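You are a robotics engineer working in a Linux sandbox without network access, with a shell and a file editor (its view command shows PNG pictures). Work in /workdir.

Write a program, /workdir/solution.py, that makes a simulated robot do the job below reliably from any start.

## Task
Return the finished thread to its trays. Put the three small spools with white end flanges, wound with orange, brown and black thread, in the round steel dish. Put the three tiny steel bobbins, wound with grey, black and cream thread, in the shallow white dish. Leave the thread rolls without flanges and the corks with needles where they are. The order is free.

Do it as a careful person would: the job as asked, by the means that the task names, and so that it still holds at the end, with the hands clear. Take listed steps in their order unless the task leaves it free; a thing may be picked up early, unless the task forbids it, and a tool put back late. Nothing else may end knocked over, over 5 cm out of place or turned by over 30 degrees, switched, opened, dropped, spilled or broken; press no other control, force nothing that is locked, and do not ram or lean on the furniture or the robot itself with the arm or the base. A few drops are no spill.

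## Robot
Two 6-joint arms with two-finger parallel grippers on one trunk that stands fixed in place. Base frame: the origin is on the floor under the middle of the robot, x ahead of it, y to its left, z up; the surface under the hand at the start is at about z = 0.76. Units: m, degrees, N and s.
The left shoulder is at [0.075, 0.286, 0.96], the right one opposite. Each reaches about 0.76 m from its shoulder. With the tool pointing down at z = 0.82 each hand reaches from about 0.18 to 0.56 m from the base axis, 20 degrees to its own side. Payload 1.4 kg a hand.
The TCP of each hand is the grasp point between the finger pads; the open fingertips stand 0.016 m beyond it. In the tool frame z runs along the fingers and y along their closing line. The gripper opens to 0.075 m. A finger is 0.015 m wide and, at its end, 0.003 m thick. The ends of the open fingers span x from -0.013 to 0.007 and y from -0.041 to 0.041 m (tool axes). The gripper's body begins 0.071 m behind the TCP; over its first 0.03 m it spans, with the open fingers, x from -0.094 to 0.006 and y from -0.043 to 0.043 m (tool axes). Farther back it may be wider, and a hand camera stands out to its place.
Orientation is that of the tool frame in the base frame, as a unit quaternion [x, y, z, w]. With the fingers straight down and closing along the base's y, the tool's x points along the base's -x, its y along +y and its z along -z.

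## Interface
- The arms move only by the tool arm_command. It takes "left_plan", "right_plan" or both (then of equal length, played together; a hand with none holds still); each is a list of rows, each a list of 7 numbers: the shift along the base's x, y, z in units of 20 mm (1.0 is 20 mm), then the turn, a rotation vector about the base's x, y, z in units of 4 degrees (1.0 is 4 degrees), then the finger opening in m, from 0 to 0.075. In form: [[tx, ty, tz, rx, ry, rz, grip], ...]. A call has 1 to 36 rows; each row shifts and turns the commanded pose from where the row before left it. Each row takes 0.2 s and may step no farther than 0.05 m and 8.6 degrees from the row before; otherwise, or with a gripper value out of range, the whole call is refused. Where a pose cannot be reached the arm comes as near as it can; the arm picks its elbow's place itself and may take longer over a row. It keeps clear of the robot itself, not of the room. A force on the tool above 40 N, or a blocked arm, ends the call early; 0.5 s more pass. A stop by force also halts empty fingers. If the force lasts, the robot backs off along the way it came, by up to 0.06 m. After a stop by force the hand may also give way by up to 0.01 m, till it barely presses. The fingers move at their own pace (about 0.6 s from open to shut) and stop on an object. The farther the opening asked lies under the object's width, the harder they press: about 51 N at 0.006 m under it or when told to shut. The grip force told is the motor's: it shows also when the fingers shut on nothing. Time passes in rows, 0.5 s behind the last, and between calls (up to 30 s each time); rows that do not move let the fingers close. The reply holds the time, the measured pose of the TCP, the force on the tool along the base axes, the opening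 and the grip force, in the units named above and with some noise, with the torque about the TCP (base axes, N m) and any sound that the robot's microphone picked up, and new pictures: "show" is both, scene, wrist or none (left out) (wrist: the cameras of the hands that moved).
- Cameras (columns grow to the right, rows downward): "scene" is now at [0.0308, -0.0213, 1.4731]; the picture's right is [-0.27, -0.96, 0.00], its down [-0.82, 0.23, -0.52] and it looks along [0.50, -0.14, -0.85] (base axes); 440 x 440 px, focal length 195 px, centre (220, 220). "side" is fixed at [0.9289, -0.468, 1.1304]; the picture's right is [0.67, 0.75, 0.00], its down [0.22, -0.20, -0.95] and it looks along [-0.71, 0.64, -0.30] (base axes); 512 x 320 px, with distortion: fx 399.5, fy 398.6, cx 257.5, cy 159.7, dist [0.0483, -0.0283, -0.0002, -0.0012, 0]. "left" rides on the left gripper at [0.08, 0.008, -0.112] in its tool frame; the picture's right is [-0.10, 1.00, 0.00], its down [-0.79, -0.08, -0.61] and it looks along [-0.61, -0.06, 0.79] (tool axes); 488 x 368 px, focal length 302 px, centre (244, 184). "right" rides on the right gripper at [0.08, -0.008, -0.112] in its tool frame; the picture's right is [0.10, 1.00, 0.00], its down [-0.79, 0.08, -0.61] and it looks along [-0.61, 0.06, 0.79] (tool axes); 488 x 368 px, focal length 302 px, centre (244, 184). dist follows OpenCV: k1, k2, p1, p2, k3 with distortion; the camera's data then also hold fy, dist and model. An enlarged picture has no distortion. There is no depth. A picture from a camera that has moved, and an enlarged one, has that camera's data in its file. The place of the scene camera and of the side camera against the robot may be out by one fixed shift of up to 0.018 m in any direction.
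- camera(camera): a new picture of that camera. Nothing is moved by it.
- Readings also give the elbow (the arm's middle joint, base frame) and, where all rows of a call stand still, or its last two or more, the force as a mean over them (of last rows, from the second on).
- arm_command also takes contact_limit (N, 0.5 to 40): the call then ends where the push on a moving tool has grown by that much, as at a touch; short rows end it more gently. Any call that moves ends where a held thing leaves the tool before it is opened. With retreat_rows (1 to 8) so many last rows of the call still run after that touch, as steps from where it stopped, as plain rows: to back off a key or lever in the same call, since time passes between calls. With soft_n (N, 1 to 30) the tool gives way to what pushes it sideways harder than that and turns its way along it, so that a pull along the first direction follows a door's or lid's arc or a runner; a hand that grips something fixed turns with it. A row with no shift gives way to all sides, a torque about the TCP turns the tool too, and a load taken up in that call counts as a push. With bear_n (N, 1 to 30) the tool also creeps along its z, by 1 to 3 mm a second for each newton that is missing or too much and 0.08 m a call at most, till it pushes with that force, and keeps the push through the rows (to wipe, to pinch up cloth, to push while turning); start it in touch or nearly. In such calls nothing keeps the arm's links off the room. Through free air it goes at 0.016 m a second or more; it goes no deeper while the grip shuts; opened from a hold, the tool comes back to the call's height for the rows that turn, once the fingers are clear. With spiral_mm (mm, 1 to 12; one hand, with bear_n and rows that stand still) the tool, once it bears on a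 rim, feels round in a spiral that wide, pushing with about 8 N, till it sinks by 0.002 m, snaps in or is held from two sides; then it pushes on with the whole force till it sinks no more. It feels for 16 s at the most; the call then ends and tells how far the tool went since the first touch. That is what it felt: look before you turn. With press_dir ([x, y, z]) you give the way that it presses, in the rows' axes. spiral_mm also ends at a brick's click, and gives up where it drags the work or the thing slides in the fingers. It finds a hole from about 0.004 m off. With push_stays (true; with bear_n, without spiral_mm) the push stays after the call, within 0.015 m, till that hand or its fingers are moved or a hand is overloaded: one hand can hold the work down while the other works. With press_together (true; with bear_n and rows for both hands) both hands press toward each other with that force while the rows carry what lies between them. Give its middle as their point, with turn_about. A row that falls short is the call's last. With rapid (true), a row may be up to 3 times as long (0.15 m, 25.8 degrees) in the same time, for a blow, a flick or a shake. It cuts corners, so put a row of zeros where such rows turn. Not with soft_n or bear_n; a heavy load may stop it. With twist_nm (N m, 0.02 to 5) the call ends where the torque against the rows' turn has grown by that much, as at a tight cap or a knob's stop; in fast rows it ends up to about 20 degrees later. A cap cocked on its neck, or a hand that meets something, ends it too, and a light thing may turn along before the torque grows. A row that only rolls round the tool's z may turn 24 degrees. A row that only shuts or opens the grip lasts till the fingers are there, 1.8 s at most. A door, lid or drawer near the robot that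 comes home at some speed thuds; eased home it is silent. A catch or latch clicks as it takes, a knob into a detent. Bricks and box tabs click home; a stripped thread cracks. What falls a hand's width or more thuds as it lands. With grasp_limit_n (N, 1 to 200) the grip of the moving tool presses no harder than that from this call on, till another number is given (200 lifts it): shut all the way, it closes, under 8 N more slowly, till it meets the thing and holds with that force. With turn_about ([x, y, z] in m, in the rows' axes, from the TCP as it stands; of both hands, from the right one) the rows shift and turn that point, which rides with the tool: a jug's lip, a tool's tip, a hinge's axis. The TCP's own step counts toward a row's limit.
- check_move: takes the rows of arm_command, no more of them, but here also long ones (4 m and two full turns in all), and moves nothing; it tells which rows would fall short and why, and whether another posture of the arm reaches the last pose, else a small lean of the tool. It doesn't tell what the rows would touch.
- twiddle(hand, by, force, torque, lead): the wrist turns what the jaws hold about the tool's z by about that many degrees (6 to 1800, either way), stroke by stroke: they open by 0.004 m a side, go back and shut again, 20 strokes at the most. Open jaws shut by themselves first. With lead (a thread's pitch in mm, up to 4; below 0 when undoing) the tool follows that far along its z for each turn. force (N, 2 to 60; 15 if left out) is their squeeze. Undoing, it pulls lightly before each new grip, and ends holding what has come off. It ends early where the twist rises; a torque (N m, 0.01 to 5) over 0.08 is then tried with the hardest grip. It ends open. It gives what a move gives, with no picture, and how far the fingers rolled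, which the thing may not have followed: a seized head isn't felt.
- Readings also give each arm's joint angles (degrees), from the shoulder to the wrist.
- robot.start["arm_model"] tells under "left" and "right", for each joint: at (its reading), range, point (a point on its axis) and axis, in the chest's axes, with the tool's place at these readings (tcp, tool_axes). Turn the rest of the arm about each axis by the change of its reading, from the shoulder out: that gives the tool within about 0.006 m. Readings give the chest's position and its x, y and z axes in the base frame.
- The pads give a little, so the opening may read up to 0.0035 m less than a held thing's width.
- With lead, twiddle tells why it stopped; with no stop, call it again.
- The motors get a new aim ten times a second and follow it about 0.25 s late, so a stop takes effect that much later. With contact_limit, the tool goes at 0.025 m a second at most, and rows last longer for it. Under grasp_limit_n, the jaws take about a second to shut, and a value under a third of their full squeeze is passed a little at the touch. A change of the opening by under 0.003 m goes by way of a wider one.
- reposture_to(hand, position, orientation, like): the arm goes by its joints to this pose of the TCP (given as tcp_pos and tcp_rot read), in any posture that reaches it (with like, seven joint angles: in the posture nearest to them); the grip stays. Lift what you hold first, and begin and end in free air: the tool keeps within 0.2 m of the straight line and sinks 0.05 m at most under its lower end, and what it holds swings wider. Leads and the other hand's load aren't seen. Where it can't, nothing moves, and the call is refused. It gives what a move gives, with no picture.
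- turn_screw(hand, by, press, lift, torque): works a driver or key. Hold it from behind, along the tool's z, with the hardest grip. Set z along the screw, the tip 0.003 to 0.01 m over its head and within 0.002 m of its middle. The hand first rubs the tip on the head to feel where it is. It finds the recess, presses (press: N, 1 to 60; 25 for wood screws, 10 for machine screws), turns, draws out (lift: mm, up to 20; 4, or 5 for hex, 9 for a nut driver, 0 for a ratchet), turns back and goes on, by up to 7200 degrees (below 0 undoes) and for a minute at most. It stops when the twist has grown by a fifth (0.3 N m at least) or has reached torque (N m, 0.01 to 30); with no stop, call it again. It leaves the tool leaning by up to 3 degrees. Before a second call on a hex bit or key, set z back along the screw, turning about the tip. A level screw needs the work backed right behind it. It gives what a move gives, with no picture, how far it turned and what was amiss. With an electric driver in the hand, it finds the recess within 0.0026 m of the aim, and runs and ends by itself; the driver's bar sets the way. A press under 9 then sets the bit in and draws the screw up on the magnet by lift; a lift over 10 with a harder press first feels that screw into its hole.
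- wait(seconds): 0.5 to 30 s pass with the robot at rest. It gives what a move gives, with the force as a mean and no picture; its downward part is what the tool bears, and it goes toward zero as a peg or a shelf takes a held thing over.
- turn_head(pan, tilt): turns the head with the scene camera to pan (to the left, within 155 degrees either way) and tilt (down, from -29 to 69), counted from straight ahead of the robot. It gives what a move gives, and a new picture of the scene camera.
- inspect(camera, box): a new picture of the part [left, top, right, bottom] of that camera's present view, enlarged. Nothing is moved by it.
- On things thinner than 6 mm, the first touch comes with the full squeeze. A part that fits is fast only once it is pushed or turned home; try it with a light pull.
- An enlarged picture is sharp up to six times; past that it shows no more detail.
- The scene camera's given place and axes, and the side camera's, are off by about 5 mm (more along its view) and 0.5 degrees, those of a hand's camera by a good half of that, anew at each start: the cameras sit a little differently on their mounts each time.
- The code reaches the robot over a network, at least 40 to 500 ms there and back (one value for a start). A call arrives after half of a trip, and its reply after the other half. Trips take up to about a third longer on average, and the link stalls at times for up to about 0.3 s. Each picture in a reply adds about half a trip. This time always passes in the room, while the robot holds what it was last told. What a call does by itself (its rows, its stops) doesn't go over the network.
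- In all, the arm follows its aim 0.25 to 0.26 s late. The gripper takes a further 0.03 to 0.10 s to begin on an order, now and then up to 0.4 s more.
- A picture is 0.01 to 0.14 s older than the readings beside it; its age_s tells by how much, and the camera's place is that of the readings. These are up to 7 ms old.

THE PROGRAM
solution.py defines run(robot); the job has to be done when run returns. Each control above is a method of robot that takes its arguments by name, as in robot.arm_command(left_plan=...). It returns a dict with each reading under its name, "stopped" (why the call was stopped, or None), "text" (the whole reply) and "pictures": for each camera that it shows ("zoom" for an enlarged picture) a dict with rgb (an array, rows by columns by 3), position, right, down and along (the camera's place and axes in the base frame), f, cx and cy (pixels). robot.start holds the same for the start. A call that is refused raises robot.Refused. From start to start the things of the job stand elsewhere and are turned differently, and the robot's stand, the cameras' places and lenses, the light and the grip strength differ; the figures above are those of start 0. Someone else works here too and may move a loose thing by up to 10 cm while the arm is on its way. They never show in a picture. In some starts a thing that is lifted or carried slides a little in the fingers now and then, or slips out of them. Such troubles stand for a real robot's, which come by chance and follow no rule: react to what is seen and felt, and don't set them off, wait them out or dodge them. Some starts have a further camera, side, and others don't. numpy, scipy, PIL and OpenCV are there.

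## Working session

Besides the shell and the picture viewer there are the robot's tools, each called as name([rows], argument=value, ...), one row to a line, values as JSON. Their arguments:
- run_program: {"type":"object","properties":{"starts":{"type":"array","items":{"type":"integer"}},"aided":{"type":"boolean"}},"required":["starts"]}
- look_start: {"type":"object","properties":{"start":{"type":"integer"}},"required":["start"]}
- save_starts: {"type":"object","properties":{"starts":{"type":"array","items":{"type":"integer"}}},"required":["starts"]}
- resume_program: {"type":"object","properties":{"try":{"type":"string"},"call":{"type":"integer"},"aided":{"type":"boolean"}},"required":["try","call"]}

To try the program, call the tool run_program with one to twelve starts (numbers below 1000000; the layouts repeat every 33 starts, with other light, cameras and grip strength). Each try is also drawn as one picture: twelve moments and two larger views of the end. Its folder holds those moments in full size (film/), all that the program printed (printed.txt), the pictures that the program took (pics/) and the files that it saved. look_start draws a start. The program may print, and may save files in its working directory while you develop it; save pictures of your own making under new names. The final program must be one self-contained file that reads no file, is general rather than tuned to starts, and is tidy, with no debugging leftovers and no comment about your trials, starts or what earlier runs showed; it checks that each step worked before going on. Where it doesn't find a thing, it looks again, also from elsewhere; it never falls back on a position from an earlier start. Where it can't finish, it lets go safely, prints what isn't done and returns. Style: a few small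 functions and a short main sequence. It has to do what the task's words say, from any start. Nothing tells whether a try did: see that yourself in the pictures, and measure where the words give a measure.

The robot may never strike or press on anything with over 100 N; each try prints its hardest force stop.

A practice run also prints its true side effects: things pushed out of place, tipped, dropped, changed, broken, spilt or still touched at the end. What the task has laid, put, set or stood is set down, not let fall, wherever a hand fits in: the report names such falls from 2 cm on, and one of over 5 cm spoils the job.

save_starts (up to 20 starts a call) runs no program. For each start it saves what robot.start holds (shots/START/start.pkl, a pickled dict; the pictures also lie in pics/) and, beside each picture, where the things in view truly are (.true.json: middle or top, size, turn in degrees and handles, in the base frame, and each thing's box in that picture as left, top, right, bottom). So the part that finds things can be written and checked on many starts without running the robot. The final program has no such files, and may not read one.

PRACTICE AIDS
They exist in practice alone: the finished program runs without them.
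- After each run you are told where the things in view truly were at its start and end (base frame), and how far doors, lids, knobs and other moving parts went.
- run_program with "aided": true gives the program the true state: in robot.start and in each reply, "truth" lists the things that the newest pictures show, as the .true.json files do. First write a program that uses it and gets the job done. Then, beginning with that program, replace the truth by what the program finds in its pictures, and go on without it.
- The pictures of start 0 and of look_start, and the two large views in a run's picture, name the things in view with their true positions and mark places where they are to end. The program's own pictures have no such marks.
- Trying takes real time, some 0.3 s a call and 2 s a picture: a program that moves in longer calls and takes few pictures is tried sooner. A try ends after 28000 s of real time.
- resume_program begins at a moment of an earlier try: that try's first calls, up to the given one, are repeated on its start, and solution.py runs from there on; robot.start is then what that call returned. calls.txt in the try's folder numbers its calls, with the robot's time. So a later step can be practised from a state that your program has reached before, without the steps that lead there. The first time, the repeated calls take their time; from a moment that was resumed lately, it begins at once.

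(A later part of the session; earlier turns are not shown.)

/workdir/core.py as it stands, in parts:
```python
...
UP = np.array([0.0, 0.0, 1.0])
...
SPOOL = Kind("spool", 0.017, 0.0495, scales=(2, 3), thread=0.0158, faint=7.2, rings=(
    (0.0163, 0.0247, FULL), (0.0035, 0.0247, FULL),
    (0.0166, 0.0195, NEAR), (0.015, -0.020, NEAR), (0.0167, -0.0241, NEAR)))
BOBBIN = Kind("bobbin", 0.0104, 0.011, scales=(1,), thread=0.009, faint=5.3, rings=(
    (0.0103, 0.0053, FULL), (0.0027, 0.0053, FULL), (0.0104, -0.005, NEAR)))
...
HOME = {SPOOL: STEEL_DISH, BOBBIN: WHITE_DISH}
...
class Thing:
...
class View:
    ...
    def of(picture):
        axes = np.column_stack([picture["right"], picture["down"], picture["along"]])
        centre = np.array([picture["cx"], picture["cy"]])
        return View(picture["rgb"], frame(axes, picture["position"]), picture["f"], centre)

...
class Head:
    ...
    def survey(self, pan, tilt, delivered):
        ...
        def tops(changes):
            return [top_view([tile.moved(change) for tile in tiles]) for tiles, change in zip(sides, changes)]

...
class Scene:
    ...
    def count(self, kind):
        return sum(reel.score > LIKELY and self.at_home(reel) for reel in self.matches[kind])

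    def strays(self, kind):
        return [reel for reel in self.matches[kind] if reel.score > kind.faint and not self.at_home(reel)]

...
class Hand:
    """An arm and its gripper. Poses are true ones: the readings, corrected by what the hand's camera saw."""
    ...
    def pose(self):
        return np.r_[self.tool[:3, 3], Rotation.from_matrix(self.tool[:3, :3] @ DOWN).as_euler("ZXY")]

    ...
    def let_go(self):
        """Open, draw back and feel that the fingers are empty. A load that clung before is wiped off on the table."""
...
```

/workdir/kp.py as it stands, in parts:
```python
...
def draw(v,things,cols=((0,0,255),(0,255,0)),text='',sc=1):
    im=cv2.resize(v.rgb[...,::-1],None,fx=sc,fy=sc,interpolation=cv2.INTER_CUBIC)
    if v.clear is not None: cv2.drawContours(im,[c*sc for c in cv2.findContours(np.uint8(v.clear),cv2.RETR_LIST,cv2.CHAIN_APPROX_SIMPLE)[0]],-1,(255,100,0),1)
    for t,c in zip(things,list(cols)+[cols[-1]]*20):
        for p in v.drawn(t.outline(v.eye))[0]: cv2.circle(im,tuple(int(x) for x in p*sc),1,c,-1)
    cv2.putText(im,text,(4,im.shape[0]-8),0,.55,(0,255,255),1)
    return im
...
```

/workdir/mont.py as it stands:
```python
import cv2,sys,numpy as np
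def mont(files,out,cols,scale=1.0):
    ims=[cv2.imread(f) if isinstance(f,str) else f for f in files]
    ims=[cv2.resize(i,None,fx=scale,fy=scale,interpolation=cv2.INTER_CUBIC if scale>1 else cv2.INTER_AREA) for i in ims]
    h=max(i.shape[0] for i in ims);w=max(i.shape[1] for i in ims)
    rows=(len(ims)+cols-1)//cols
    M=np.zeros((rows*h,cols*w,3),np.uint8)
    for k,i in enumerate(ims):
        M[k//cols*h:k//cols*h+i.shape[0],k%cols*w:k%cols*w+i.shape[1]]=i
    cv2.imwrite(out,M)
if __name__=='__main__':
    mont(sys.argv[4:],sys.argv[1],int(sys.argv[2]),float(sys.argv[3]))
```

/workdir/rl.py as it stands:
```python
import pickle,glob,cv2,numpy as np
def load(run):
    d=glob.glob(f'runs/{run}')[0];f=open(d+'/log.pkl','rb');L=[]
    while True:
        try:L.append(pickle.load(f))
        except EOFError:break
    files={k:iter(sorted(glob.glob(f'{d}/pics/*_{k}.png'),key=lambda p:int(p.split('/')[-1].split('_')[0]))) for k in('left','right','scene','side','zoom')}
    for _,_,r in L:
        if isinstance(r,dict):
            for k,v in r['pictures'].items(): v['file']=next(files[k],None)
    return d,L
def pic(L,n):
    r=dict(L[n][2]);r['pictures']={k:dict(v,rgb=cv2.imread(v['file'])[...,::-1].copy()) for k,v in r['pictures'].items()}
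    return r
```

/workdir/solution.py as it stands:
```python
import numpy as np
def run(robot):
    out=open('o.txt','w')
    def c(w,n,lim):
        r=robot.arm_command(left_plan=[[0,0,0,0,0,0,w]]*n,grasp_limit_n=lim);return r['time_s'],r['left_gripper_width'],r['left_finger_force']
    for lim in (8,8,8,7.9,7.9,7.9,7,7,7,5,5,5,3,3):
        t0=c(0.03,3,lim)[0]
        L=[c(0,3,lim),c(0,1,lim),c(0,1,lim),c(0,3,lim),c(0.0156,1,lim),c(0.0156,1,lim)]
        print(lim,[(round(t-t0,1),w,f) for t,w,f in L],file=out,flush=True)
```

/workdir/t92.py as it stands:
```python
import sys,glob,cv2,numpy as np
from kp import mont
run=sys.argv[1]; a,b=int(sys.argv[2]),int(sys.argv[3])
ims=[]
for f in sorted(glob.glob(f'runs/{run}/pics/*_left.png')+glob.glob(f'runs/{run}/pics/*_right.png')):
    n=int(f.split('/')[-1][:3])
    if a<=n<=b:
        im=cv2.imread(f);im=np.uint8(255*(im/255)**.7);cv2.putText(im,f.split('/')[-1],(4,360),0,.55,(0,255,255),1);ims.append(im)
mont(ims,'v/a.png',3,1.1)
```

```bash
cd /workdir && cp core.py solution.py; python3 - <<'E'
import glob,re,numpy as np,collections
C=collections.Counter();odd=[]
for f in sorted(glob.glob('runs/*/dev.txt')):
    if f[5:8]<'015':continue
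    L=open(f).read().split('\n');g=False
    for i,l in enumerate(L):
        if 'GRASP' in l: g=True
        m=re.search(r'grip 0.0 -> (\S+)',l)
        if m and g:
            g=False;w=float(m[1]);C[round(w*2)/2]+=1
            if not(10.3<w<11.6 or 19.8<w<21.3 or 31<w<35 or 48<w<51):odd.append((f[5:-8],l.split(']')[0],w,[x.split('TROUBLE')[1] for x in L[i:i+22] if 'TROUBLE' in x]))
print(sorted(C.items()))
for o in odd:print(o)
E
grep -h "Looking again" runs/0[2-5]*/printed.txt runs/019*/printed.txt | sort | uniq -c | sort -rn; grep -l "clings" runs/*/printed.txt
```

```text
[(9.0, 1), (10.0, 1), (10.5, 9), (11.0, 196), (11.5, 41), (19.5, 5), (20.0, 66), (20.5, 74), (21.0, 2), (32.0, 1), (33.0, 33), (33.5, 204), (34.0, 44), (48.5, 3), (49.0, 3), (49.5, 1), (50.5, 38), (51.0, 55), (51.5, 6), (52.0, 1), (52.5, 1), (53.0, 1), (57.5, 1), (59.0, 1)]
('017_start21', '[200 409s', 11.7, [])
('017_start3', '[136 280s', 19.6, [])
('017_start7', '[241 510s', 10.2, [])
('018_start17', '[32 77s', 51.1, [])
('018_start21', '[30 62s', 51.3, [])
('018_start21', '[149 302s', 19.8, [])
('018_start29', '[29 71s', 51.0, [])
('019_start3115', '[178 354s', 19.7, [])
('020_start252939', '[30 82s', 52.3, [])
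('020_start611033', '[60 146s', 57.7, [' the fingers did not close on the spool'])
('020_start611033', '[305 693s', 58.8, [' the fingers did not close on the spool'])
('020_start611033', '[337 765s', 52.9, [])
('020_start798089', '[29 75s', 51.1, [])
('020_start798089', '[192 513s', 19.7, [])
('020_start839014', '[30 70s', 51.3, [])
('021_start114064', '[32 73s', 51.3, [])
('021_start187396', '[31 75s', 51.0, [])
('021_start77390', '[31 76s', 51.0, [])
('021_start981622', '[33 78s', 51.0, [])
('022_start463244', '[256 621s', 8.9, [' the bobbin clings to a finger'])
('022_start510206', '[30 68s', 51.3, [' the fingers are empty'])
('022_start918885', '[316 744s', 51.2, [' the fingers are empty'])
('034_start143928', '[30 86s', 51.0, [])
('034_start224038', '[33 81s', 51.0, [])
('034_start550098', '[29 85s', 51.0, [])
('034_start631966', '[30 73s', 51.0, [])
('042_start193580', '[30 75s', 51.4, [])
('042_start322248', '[30 86s', 51.1, [])
('042_start322248', '[238 648s', 11.6, [])
('042_start329918', '[30 74s', 51.1, [])
('043_start1003', '[31 85s', 51.0, [' the fingers are empty'])
('043_start1007', '[301 718s', 19.7, [])
('044_start1003', '[34 91s', 51.0, [])
('044_start138071', '[29 86s', 51.0, [])
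('044_start216201', '[31 79s', 51.1, [])
('044_start724934', '[32 79s', 51.0, [])
('044_start733793', '[31 78s', 51.0, [])
('044_start961631', '[32 85s', 51.0, [])
('051_start124422', '[28 74s', 51.4, [])
('051_start208851', '[30 84s', 52.1, [])
('051_start316075', '[273 682s', 19.7, [])
('051_start352423', '[32 85s', 51.2, [])
('051_start453055', '[30 76s', 51.1, [])
('051_start889480', '[31 79s', 51.0, [])
('052_start541335', '[30 72s', 51.1, [])
('052_start601115', '[30 72s', 51.0, [])
('052_start714881', '[30 77s', 51.2, [])
     40 Looking again: the fingers are empty
     16 Looking again: the bobbin is not where it was
      7 Looking again: the spool is not where it was
      7 Looking again: FAULT
      5 Looking again: something is in the fingers' way
      3 Looking again: the white dish is not where it was
      3 Looking again: the fingers do not get down to the spool
      2 Looking again: the right arm does not get there
      2 Looking again: the fingers did not close on the spool
      2 Looking again: the bobbin clings to a finger
      1 Looking again: the steel dish is not where it was
      1 Looking again: the spool does not get down
      1 Looking again: the right arm was stopped: stopped in row 2 (right hand): the force on the tool passed its limit at 40 N (the readings are from after the stop); the commanded pose is now the measured one
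      1 Looking again: FAULT sticky
runs/022_start463244/printed.txt
```

```bash
cd /workdir && cat > t102.py <<'E'
import glob,re,numpy as np,collections,sys
for f in sorted(glob.glob('runs/*/dev.txt')):
    if f[5:8] not in sys.argv[1:]:continue
    L=open(f).read().split('\n');o=[];g=None
    for i,l in enumerate(L):
        m=re.search(r'GRASP (\w+) \[(.*)\] open \d+ cost (\S+)',l)
        if m: g=[m[1][0].upper(),[float(x) for x in m[2].split()],float(m[3])];rel=[];w=None
        m=re.search(r'grip 0.0 -> (\S+)',l)
        if m and g and w is None: w=float(m[1])
        m=re.search(r'RELEASE (.*) \[(.*)\] cost (\S+)',l)
        if m and g: rel.append((float(m[3]),m[1],[float(x) for x in m[2].split()]))
        if 'SCENE' in l and g:
            if rel and w<25:
                c,n,p=min(rel);o.append('%s%s g%.0f %s lean%.0f c%.1f'%(g[0],'e' if w<15 else 'f',g[2],n[0],abs(p[4]),c))
            g=None
    print(f[5:-8].replace('_start',':'),int(f[14:-8])%33,' | '.join(o))
E
python3 t102.py 042 044 051 052
```

```text
042:193580 2 Rf g3 w lean14 c0.6 | Re g4 w lean12 c0.4 | Re g0 w lean5 c0.8
042:322248 3 Lf g5 w lean0 c0.3 | Le g4 w lean5 c0.2 | Le g4 w lean1 c0.3
042:329918 17 Lf g6 w lean11 c0.6 | Le g4 w lean10 c0.3 | Re g1 w lean28 c1.4
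042:337716 27 Rf g5 w lean38 c2.7 | Re g4 w lean35 c1.9 | Re g4 w lean44 c2.8
042:360364 4 Rf g4 w lean26 c1.3 | Re g4 w lean24 c1.1 | Re g1 w lean31 c1.8
042:392284 13 Lf g4 w lean3 c0.6 | Re g4 w lean29 c1.4 | Re g1 w lean28 c1.2
042:795234 0 Rf g3 w lean33 c2.1 | Re g4 w lean28 c1.4 | Re g0 w lean36 c1.9
042:902988 9 Lf g4 w lean6 c0.5 | Le g4 w lean4 c0.2 | Re g2 w lean33 c1.8
042:959039 26 Lf g4 w lean2 c0.5 | Le g4 w lean2 c0.3 | Lf g5 w lean4 c0.6
042:98875 7 Rf g3 w lean23 c1.3 | Re g4 w lean18 c0.8 | Re g0 w lean20 c1.4
044:1003 13 Lf g4 w lean7 c0.5 | Le g5 w lean10 c0.4 | Re g4 w lean30 c1.6
044:138071 32 Lf g4 w lean5 c0.4 | Le g4 w lean3 c0.3 | Lf g6 w lean4 c0.6
044:216201 18 Rf g3 w lean14 c0.6 | Re g4 w lean10 c0.4 | Re g0 w lean14 c0.6
044:376078 10 Lf g4 w lean6 c0.5 | Le g4 w lean6 c0.2 | Re g1 w lean37 c2.2
044:601875 21 Lf g5 w lean1 c0.8 | Re g4 w lean38 c2.2 | Re g4 w lean47 c3.1
044:724934 23 Lf g5 w lean1 c0.5 | Re g4 w lean31 c1.4 | Re g1 w lean28 c1.5
044:733793 5 Rf g4 w lean42 c3.6 | Re g4 w lean41 c2.4 | Re g1 w lean49 c3.6
044:753486 30 Rf g3 w lean30 c2.0 | Le g5 w lean7 c0.2 | Re g3 w lean35 c2.0
044:785485 19 Rf g4 w lean32 c2.0 | Re g4 w lean27 c1.3 | Re g4 w lean30 c2.5
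044:961631 11 Rf g5 w lean39 c3.0 | Re g4 w lean34 c2.0 | Re g1 w lean39 c2.4
051:124422 12 Rf g4 w lean32 c1.9 | Re g4 w lean31 c1.5 | Re g0 w lean31 c2.2
051:208851 27 Lf g11 w lean2 c0.8 | Re g5 w lean35 c2.0 | Le g4 w lean9 c2.0
051:213366 21 Lf g5 w lean9 c0.8 | Re g4 w lean36 c2.0 | Le g3 w lean20 c0.8
051:260062 22 Lf g6 w lean2 c0.7 | Re g5 w lean37 c2.0 | Le g3 w lean16 c0.6
051:273284 11 Lf g9 w lean6 c0.9 | Re g5 w lean39 c2.1 | Le g4 w lean22 c0.9
051:316075 1 Le g5 w lean1 c0.3 | Le g1 w lean0 c0.3 | Lf g8 w lean2 c0.4
051:352423 16 Lf g6 w lean1 c0.7 | Re g4 w lean41 c2.4 | Le g3 w lean13 c0.8
051:453055 31 Re g6 w lean38 c2.0 | Le g3 w lean13 c0.5
051:864110 5 Lf g8 w lean2 c0.8 | Re g4 w lean40 c2.4 | Le g3 w lean16 c0.6
051:889480 31 Lf g8 w lean2 c0.7 | Re g5 w lean41 c2.7 | Le g3 w lean13 c0.6
052:157293 15 Rf g6 w lean34 c2.4 | Re g4 w lean30 c1.5 | Re g0 w lean35 c1.8
052:257141 5 Lf g8 w lean19 c1.0 | Re g4 w lean43 c3.8 | Le g3 w lean23 c0.9
052:2611 4 Rf g4 w lean26 c1.8 | Re g4 w lean22 c1.0 | Re g0 w lean25 c1.3
052:316075 1 Lf g6 w lean0 c0.3 | Le g5 w lean5 c0.1 | Le g2 w lean5 c0.3
052:453055 31 Lf g8 w lean4 c0.7 | Re g5 w lean40 c2.3 | Le g4 w lean19 c0.7
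052:541335 3 Lf g5 w lean0 c0.3 | Le g4 w lean0 c0.3 | Le g0 w lean4 c0.6
052:601115 20 Lf g4 w lean7 c0.4 | Lf g5 w lean1 c0.2 | Le g1 w lean2 c0.3
052:681969 24 Lf g3 w lean4 c0.4 | Le g6 w lean3 c0.3 | Le g1 w lean4 c0.4
052:714881 2 Rf g3 w lean16 c0.7 | Re g4 w lean11 c0.5 | Re g0 w lean18 c0.8
052:920343 6 Lf g3 w lean1 c0.3 | Le g4 w lean3 c-0.0 | Le g0 w lean0 c0.3
```

```bash
cd /workdir && cat > rig2.py <<'E'

import os,time
def bare_hand(robot,side):
    h=Hand.__new__(Hand);h.robot,h.side,h.reading=robot,side,robot.start
    h.shoulder=np.array([.06,.3 if side=='left' else -.3,.96]);h.offset,h.skew=np.zeros(3),Rotation.identity()
    h.opening,h.load,h.sticky=h.width,None,False
    return h
def run(robot):
    rng=np.random.default_rng(int.from_bytes(os.urandom(4),'little'));time.sleep(rng.uniform(0,.5))
    h=bare_hand(robot,'left');h.load=Thing(BOBBIN,np.zeros(3),UP)
    c=h.command
    def cmd(rows):
        c(rows,show='wrist');print(h.width,h.pose[2],[(t['centre'],t['tilt']) for t in h.reading['truth'] if t['name']=='bobbin' and t['centre'][1]<0.05])
    h.command=cmd
    try:h.let_go()
    except Trouble as t:print(t)
E
cat core.py rig2.py > solution.py; ls runs | sed -n '/^02[3-9]\|^03[0-2]/p' | tr '\n' ' '
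```

```text
023_start0 023_start12 023_start18 023_start19 023_start28 023_start4 023_start7 023_start9 024_start463244 025_start463244 026_start463244 027_start463244 028_start463244 029_start463244 030_start463244 031_start463244 032_start463244 
```

resume_program(try="053_start903385", call=255, aided=true)

```text
start 903385: the program ran to its end; ended at 697 s after 9 calls; force stops 0; side effects: bobbin black is still touched; picture: runs/065_start903385/film.png
truly, at the start (base frame, m): thread spool middle [0.332, -0.003, 0.777], turned -96.0 degrees; bobbin dish middle [0.405, 0.13, 0.781], turned -90.0 degrees; thread spool middle [0.476, 0.002, 0.777], turned -94.0 degrees; thread spool middle [0.411, -0.003, 0.777], turned -96.0 degrees; bobbin middle [0.477, -0.106, 0.77], turned -86.0 degrees; button dish middle [0.54, 0.11, 0.772], turned -90.0 degrees; bobbin middle [0.441, -0.104, 0.77], turned -75.0 degrees; bobbin middle [0.377, -0.094, 0.766], turned 178.0 degrees; sewing needle middle [0.296, -0.111, 0.787], turned 56.0 degrees; sewing needle middle [0.291, -0.102, 0.785], turned 57.0 degrees; sewing needle middle [0.294, -0.116, 0.781], turned 56.0 degrees; sewing needle middle [0.289, -0.121, 0.779], turned 57.0 degrees; sewing needle middle [0.295, -0.108, 0.78], turned 56.0 degrees; sewing needle middle [0.294, -0.098, 0.777], turned 57.0 degrees; sewing needle middle [0.289, -0.112, 0.774], turned 57.0 degrees; sewing needle middle [0.293, -0.103, 0.772], turned 57.0 degrees
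truly, at the end (base frame, m): thread spool middle [0.382, 0.159, 0.791], turned -53.0 degrees; bobbin dish middle [0.405, 0.13, 0.781], turned -90.0 degrees; thread spool middle [0.429, 0.134, 0.791], turned -88.0 degrees; thread spool middle [0.385, 0.104, 0.791], turned -162.0 degrees; bobbin middle [0.518, 0.104, 0.778], turned -24.0 degrees; button dish middle [0.54, 0.11, 0.772], turned -90.0 degrees; bobbin middle [0.435, -0.108, 0.834], turned -12.0 degrees; bobbin middle [0.529, 0.125, 0.774], turned -134.0 degrees; thread end middle [0.432, -0.102, 0.779]; zip tape middle [0.423, -0.134, 0.764], turned to 0.8 degrees (shut 0.0, open 100.0); zip pull middle [0.453, -0.147, 0.765], turned to -0.0 degrees (shut 0.0, open 165.0); thread end middle [0.462, -0.055, 0.76]; zip tape middle [0.476, -0.134, 0.764], turned to -0.2 degrees (shut 0.0, open 100.0); zip tape middle [0.429, -0.147, 0.761], turned to -0.0 degrees (shut 0.0, open 100.0); zip tape middle [0.443, -0.161, 0.763], turned to 1.2 degrees (shut 0.0, open 100.0); zip pull middle [0.412, -0.162, 0.766], turned to -0.0 degrees (shut 0.0, open 165.0)
truly, parts that move: zip tape turns from 0 (shut) to 100 (open) degrees: 0.8 at the start, 0.8 to 0.8 on the way, 0.8 at the end; zip pull turns from 0 (shut) to 165 (open) degrees: -0 at the start, -0 to -0 on the way, -0 at the end; zip tape turns from 0 (shut) to 100 (open) degrees: -0.2 at the start, -0.2 to -0.2 on the way, -0.2 at the end; zip tape turns from 0 (shut) to 100 (open) degrees: -0 at the start, -0 to -0 on the way, -0 at the end; zip tape turns from 0 (shut) to 100 (open) degrees: 1.2 at the start, 1.2 to 1.2 on the way, 1.2 at the end; zip pull turns from 0 (shut) to 165 (open) degrees: -0 at the start, -0 to -0 on the way, -0 at the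 end; zip pull turns from 0 (shut) to 165 (open) degrees: -0 at the start, -0 to -0 on the way, -0 at the end
0.0138 0.7952 [([0.436, -0.11, 0.773], 147)]
0.0138 0.7955 [([0.436, -0.11, 0.773], 148)]
0.0138 0.7952 [([0.435, -0.109, 0.772], 149)]
0.0138 0.7958 [([0.434, -0.109, 0.772], 150)]
0.0138 0.7965 [([0.433, -0.108, 0.773], 151)]
0.0138 0.7981 [([0.433, -0.108, 0.774], 152)]
0.0189 0.7981 [([0.429, -0.108, 0.774], 152)]
0.0189 0.8581 [([0.43, -0.11, 0.834], 151)]
0.0083 0.8585 [([0.435, -0.108, 0.834], 151)]
the bobbin clings to a finger
```

```bash
cd /workdir && tail -32 runs/032_start463244/solution.py | cut -c1-220; cat runs/03[0-2]_start463244/printed.txt | cut -c1-300
```

```text
import numpy as np
def run(robot):
    def go(rows, lim=8, show='wrist'):
        r = robot.arm_command(left_plan=np.float64(rows).tolist(), grasp_limit_n=lim, show=show)
        print(np.round(np.sum(rows, axis=0)[:3] * 20), rows[-1][6], lim, '->', r['left_gripper_width'], r['left_finger_force'], r['left_tcp_pos'], r['left_force'], [(t['centre'], t['yaw'], t['tilt']) for t in r['truth'] 
        return r
    z = lambda g, n=3: [[0] * 6 + [g]] * n
    np.set_printoptions(precision=1, suppress=True, linewidth=200)
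    def seq(g, lim, n, wide=0.029):
        v = []
        for i in range(n):
            a = robot.arm_command(left_plan=z(wide, 1), grasp_limit_n=8)
            r = robot.arm_command(left_plan=z(g), grasp_limit_n=lim)
            v.append('%.1f/%.0f/%.1f' % (r['left_gripper_width'] * 1e3, r['left_finger_force'], np.linalg.norm(np.subtract(r['left_tcp_pos'], a['left_tcp_pos'])) * 1e3))
            if abs(r['left_gripper_width'] - .0111) > .0007: break
        print(g, lim, *v)
        return abs(r['left_gripper_width'] - .0111) <= .0007
    r = robot.inspect(camera='left', box=[190, 110, 330, 215])
    print([(t['name'], t['centre']) for t in r['truth'] if 'thread e' in t['name']])
    for i in range(3): go([[0, 0, -.3, 0, 0, 0, .029]] * 2, show='none')
    r = robot.inspect(camera='left', box=[190, 110, 330, 215])
[0. 0. 6.] 0.029 8 -> 0.0289 0.0 [0.4417, -0.0924, 0.7828] [2.2, -1.9, -0.6] [([0.441, -0.104, 0.77], -75.0, 90)] None
0 8 11.2/6/3.5 11.2/5/0.8
[ 0.  0. -1.] 0.029 8 -> 0.0291 0.2 [0.4402, -0.0916, 0.7805] [-0.5, 0.9, -0.7] [([0.44, -0.105, 0.77], -74.0, 90)] None
0 8 10.9/6/1.7 10.8/24/0.2
[ 0.  0. -1.] 0.029 8 -> 0.0291 0.0 [0.4425, -0.0934, 0.7816] [2.1, -1.4, 1.2] [([0.441, -0.105, 0.77], -74.0, 90)] None
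0 8 11.0/6/0.6 11.1/6/0.2
[ 0.  0. -1.] 0.029 8 -> 0.0291 0.0 [0.4427, -0.093, 0.7814] [1.2, -0.6, -0.2] [([0.441, -0.105, 0.77], -74.0, 90)] None
0 8 11.1/5/0.2 11.1/12/0.2
[ 0.  0. -1.] 0.029 8 -> 0.0291 0.0 [0.4419, -0.093, 0.7803] [0.3, 1.1, 0.0] [([0.441, -0.105, 0.77], -74.0, 90)] None
0 8 11.1/6/0.0 10.8/24/0.0
[ 0.  0. -1.] 0.029 8 -> 0.029 0.0 [0.4423, -0.0938, 0.7802] [3.3, -2.4, 1.7] [([0.441, -0.106, 0.771], -74.0, 90)] None
0 8 11.3/11/3.1 11.7/6/1.2
[ 0.  0. -1.] 0.029 8 -> 0.0288 0.2 [0.4422, -0.0936, 0.7791] [0.4, -1.2, 1.6] [([0.441, -0.111, 0.77], 101.0, 90)] None
0 8 10.7/11/2.2 11.5/6/0.1
[ 0.  0. -1.] 0.029 8 -> 0.0292 0.1 [0.4414, -0.0932, 0.7771] [0.2, -0.8, -0.2] [([0.442, -0.111, 0.77], 106.0, 90)] None
0 8 11.0/6/2.1 10.7/24/0.4
[ 0.  0. -1.] 0.029 8 -> 0.0287 0.2 [0.4422, -0.0942, 0.7781] [-0.8, 1.6, 1.4] [([0.443, -0.111, 0.77], 106.0, 90)] None
0 8 10.9/25/0.8 10.9/8/0.1
[ 0.  0. -1.] 0.029 8 -> 0.0292 0.1 [0.4432, -0.095, 0.7783] [-1.9, 2.7, 1.7] [([0.443, -0.111, 0.77], 106.0, 90)] None
[0. 0. 0.] 0.029 8 -> 0.0289 0.0 [0.4425, -0.093, 0.7766] [-1.7, 2.5, 0.6] [([0.441, -0.104, 0.77], 86.0, 90)] None
0 8 11.2/19/0.5 11.1/26/1.1 11.2/10/1.9 11.1/25/1.0
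[0. 0. 0.] 0.029 8 -> 0.0291 0.0 [0.4427, -0.0924, 0.7778] [-0.4, 0.0, -0.3] [([0.44, -0.106, 0.77], -66.0, 90)] None
[('thread end', [0.448, -0.053, 0.76]), ('thread end', [0.464, -0.054, 0.76])]
[  0.   0. -12.] 0.029 8 -> 0.0289 0.0 [0.4452, -0.0954, 0.7768] [-1.2, 1.2, 1.4] [([0.441, -0.104, 0.77], -75.0, 90)] None
[  0.   0. -12.] 0.029 8 -> 0.0289 0.7 [0.445, -0.0955, 0.7761] [-0.5, 0.2, 6.7] [([0.441, -0.104, 0.77], -75.0, 90)] None
[  0.   0. -12.] 0.029 8 -> 0.0291 0.8 [0.4446, -0.0959, 0.7756] [-3.7, 3.0, 10.8] [([0.441, -0.104, 0.77], -75.0, 90)] None
```

```bash
cd /workdir && python3 t92.py 053_start30666 232 268 && cp v/a.png v/b.png && python3 t92.py 053_start879534 294 328; sed -n 205,218p runs/053_start30666/calls.txt | tr '\n' ';'
```

```text
205 511.5 s arm_command;206 512.4 s arm_command;207 519.7 s arm_command;208 520.7 s arm_command;209 528.1 s arm_command;210 530.9 s arm_command;211 533.8 s arm_command;212 536.9 s arm_command;213 544.2 s arm_command;214 546.4 s turn_head;215 546.8 s inspect;216 547.1 s inspect;217 547.4 s inspect;218 547.8 s inspect;
```

View /workdir/v/b.png

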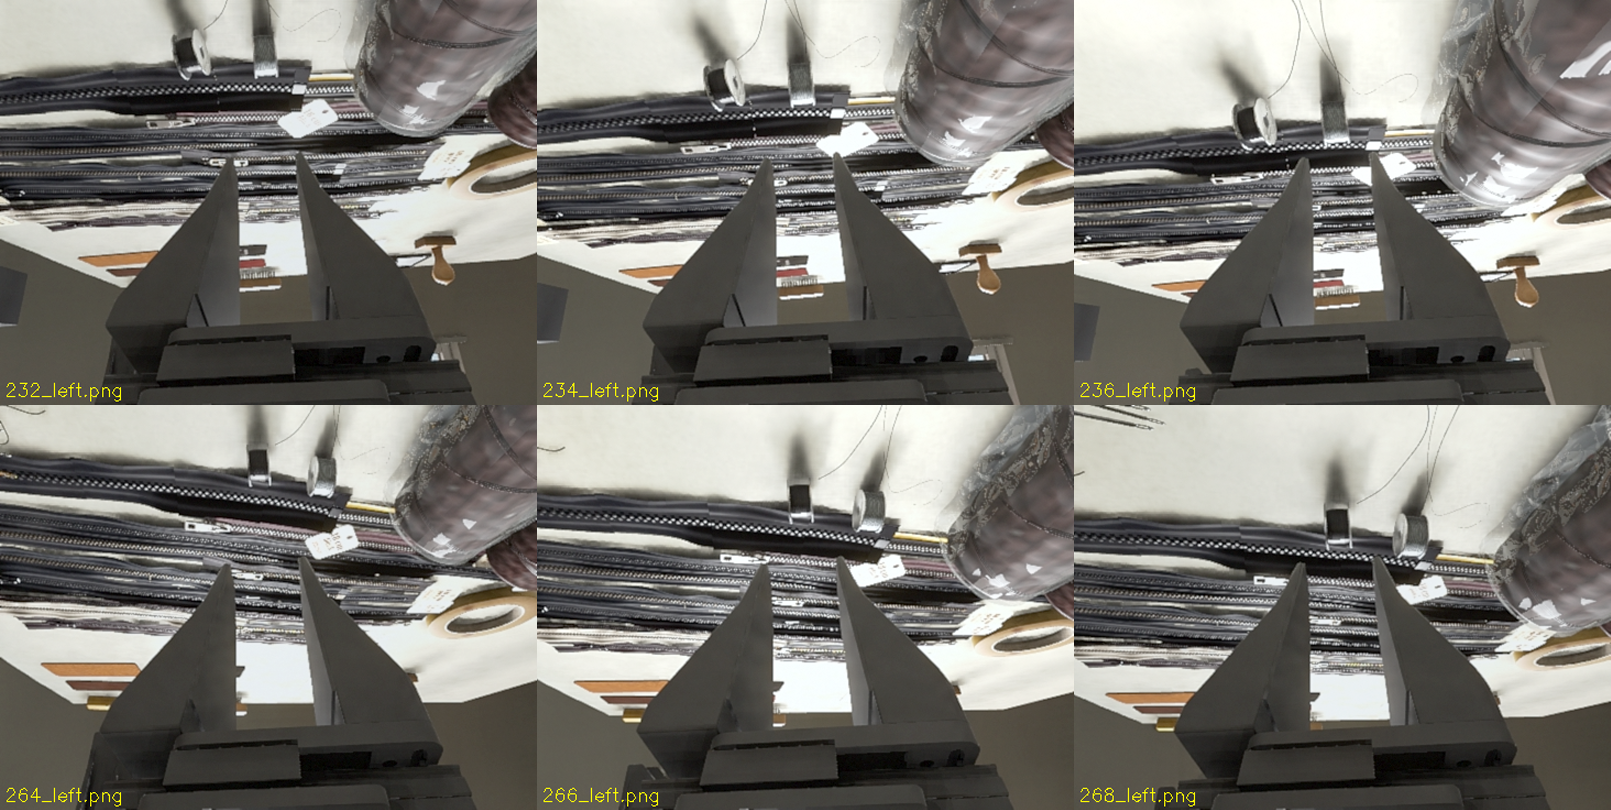

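View /workdir/v/a.png

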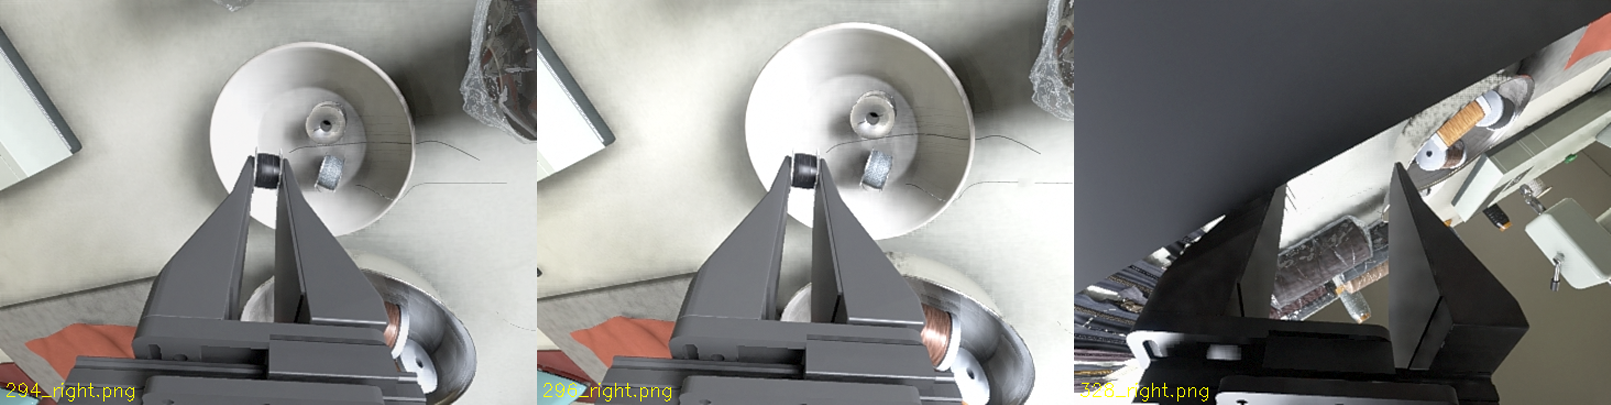

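```bash
cd /workdir && cp core.py solution.py; cat runs/053_start879534/pics/328_right.json; echo; cat > replay.py <<'E'
import glob,json
from kp import *
class Fake:
    def __init__(s,run):
        s.g=[]
        for f in sorted(glob.glob(f'runs/{run}/pics/*.png'))[4:]:
            if 'zoom' in f: s.g[-1].append(f)
            elif 'scene' in f and '/000_' not in f: s.g.append([f])
    def pic(s,f):
        j=json.load(open(f[:-4]+'.json'));j['rgb']=cv2.imread(f)[...,::-1].copy();return j
    def tiles(s,i): return [View.of(s.pic(f)) for f in s.g[i][1:]]
def scenes(run,which,delivered=None):
    F=Fake.__new__(Fake);F.g=[]
    for f in sorted(glob.glob(f'runs/{run}/pics/*.png')):
        if 'zoom' in f: F.g[-1].append(f)
        elif 'scene' in f and '/000_' not in f: F.g.append([f])
    h=Head(None);n=len(F.g)//2
    for i in [0]+[w%n for w in which]:
        it=iter((2*i,2*i+1));h.tiles=lambda *a:F.tiles(next(it))
        yield i,h.survey(40,58,delivered or {SPOOL:min(i,3),BOBBIN:max(0,min(i-3,3))})
E
python3 - <<'E'
from replay import *
ims=[]
for i,sc in scenes('053_start879534',[6,7]):
    for kind in HOME: print(i,kind.name,sc.count(kind),[(np.round(r.centre*1e3).tolist(),round(float(r.score),1)) for r in sc.matches[kind][:6]])
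    if i: ims.append(draw(sc.tops[0],sc.strays(BOBBIN)[:2]+sc.reels))
mont(ims,'v/a.png',2,0.9)
E
```

```text
{"position": [0.0652, -0.1064, 0.912], "right": [-0.0197, 0.8324, 0.5538], "down": [0.3838, -0.5052, 0.773], "along": [0.9232, 0.2278, -0.3094], "f": 301.7, "cx": 244.0, "cy": 184.0, "age_s": 0.041}
0 spool 0 [([365.0, -46.0, 777.0], 19.4), ([431.0, -41.0, 777.0], 13.8), ([287.0, -47.0, 777.0], 13.3), ([214.0, -66.0, 777.0], 4.5), ([323.0, -41.0, 777.0], 4.4), ([595.0, -49.0, 777.0], 4.1)]
0 bobbin 0 [([431.0, -150.0, 770.0], 9.6), ([337.0, -149.0, 766.0], 8.8), ([395.0, -148.0, 770.0], 8.8), ([222.0, -73.0, 770.0], 6.3), ([207.0, -53.0, 770.0], 5.3), ([487.0, 113.0, 779.0], 5.1)]
6 spool 3 [([347.0, 122.0, 791.0], 23.4), ([379.0, 71.0, 791.0], 19.2), ([323.0, 66.0, 791.0], 9.0), ([486.0, 86.0, 777.0], 5.5), ([345.0, 29.0, 791.0], 4.6), ([679.0, 315.0, 777.0], 4.5)]
6 bobbin 2 [([504.0, 51.0, 774.0], 15.0), ([500.0, 85.0, 779.0], 8.0), ([207.0, -52.0, 771.0], 6.8), ([478.0, 57.0, 779.0], 6.2), ([222.0, -73.0, 770.0], 5.7), ([487.0, 114.0, 779.0], 5.5)]
7 spool 3 [([347.0, 122.0, 791.0], 23.5), ([379.0, 71.0, 791.0], 18.2), ([322.0, 66.0, 791.0], 9.0), ([487.0, 86.0, 777.0], 5.3), ([344.0, 30.0, 791.0], 4.9), ([363.0, 39.0, 791.0], 4.4)]
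7 bobbin 3 [([504.0, 51.0, 774.0], 13.2), ([501.0, 85.0, 779.0], 8.3), ([480.0, 59.0, 779.0], 7.7), ([498.0, 70.0, 779.0], 6.5), ([222.0, -73.0, 770.0], 6.1), ([490.0, 114.0, 779.0], 5.6)]
```

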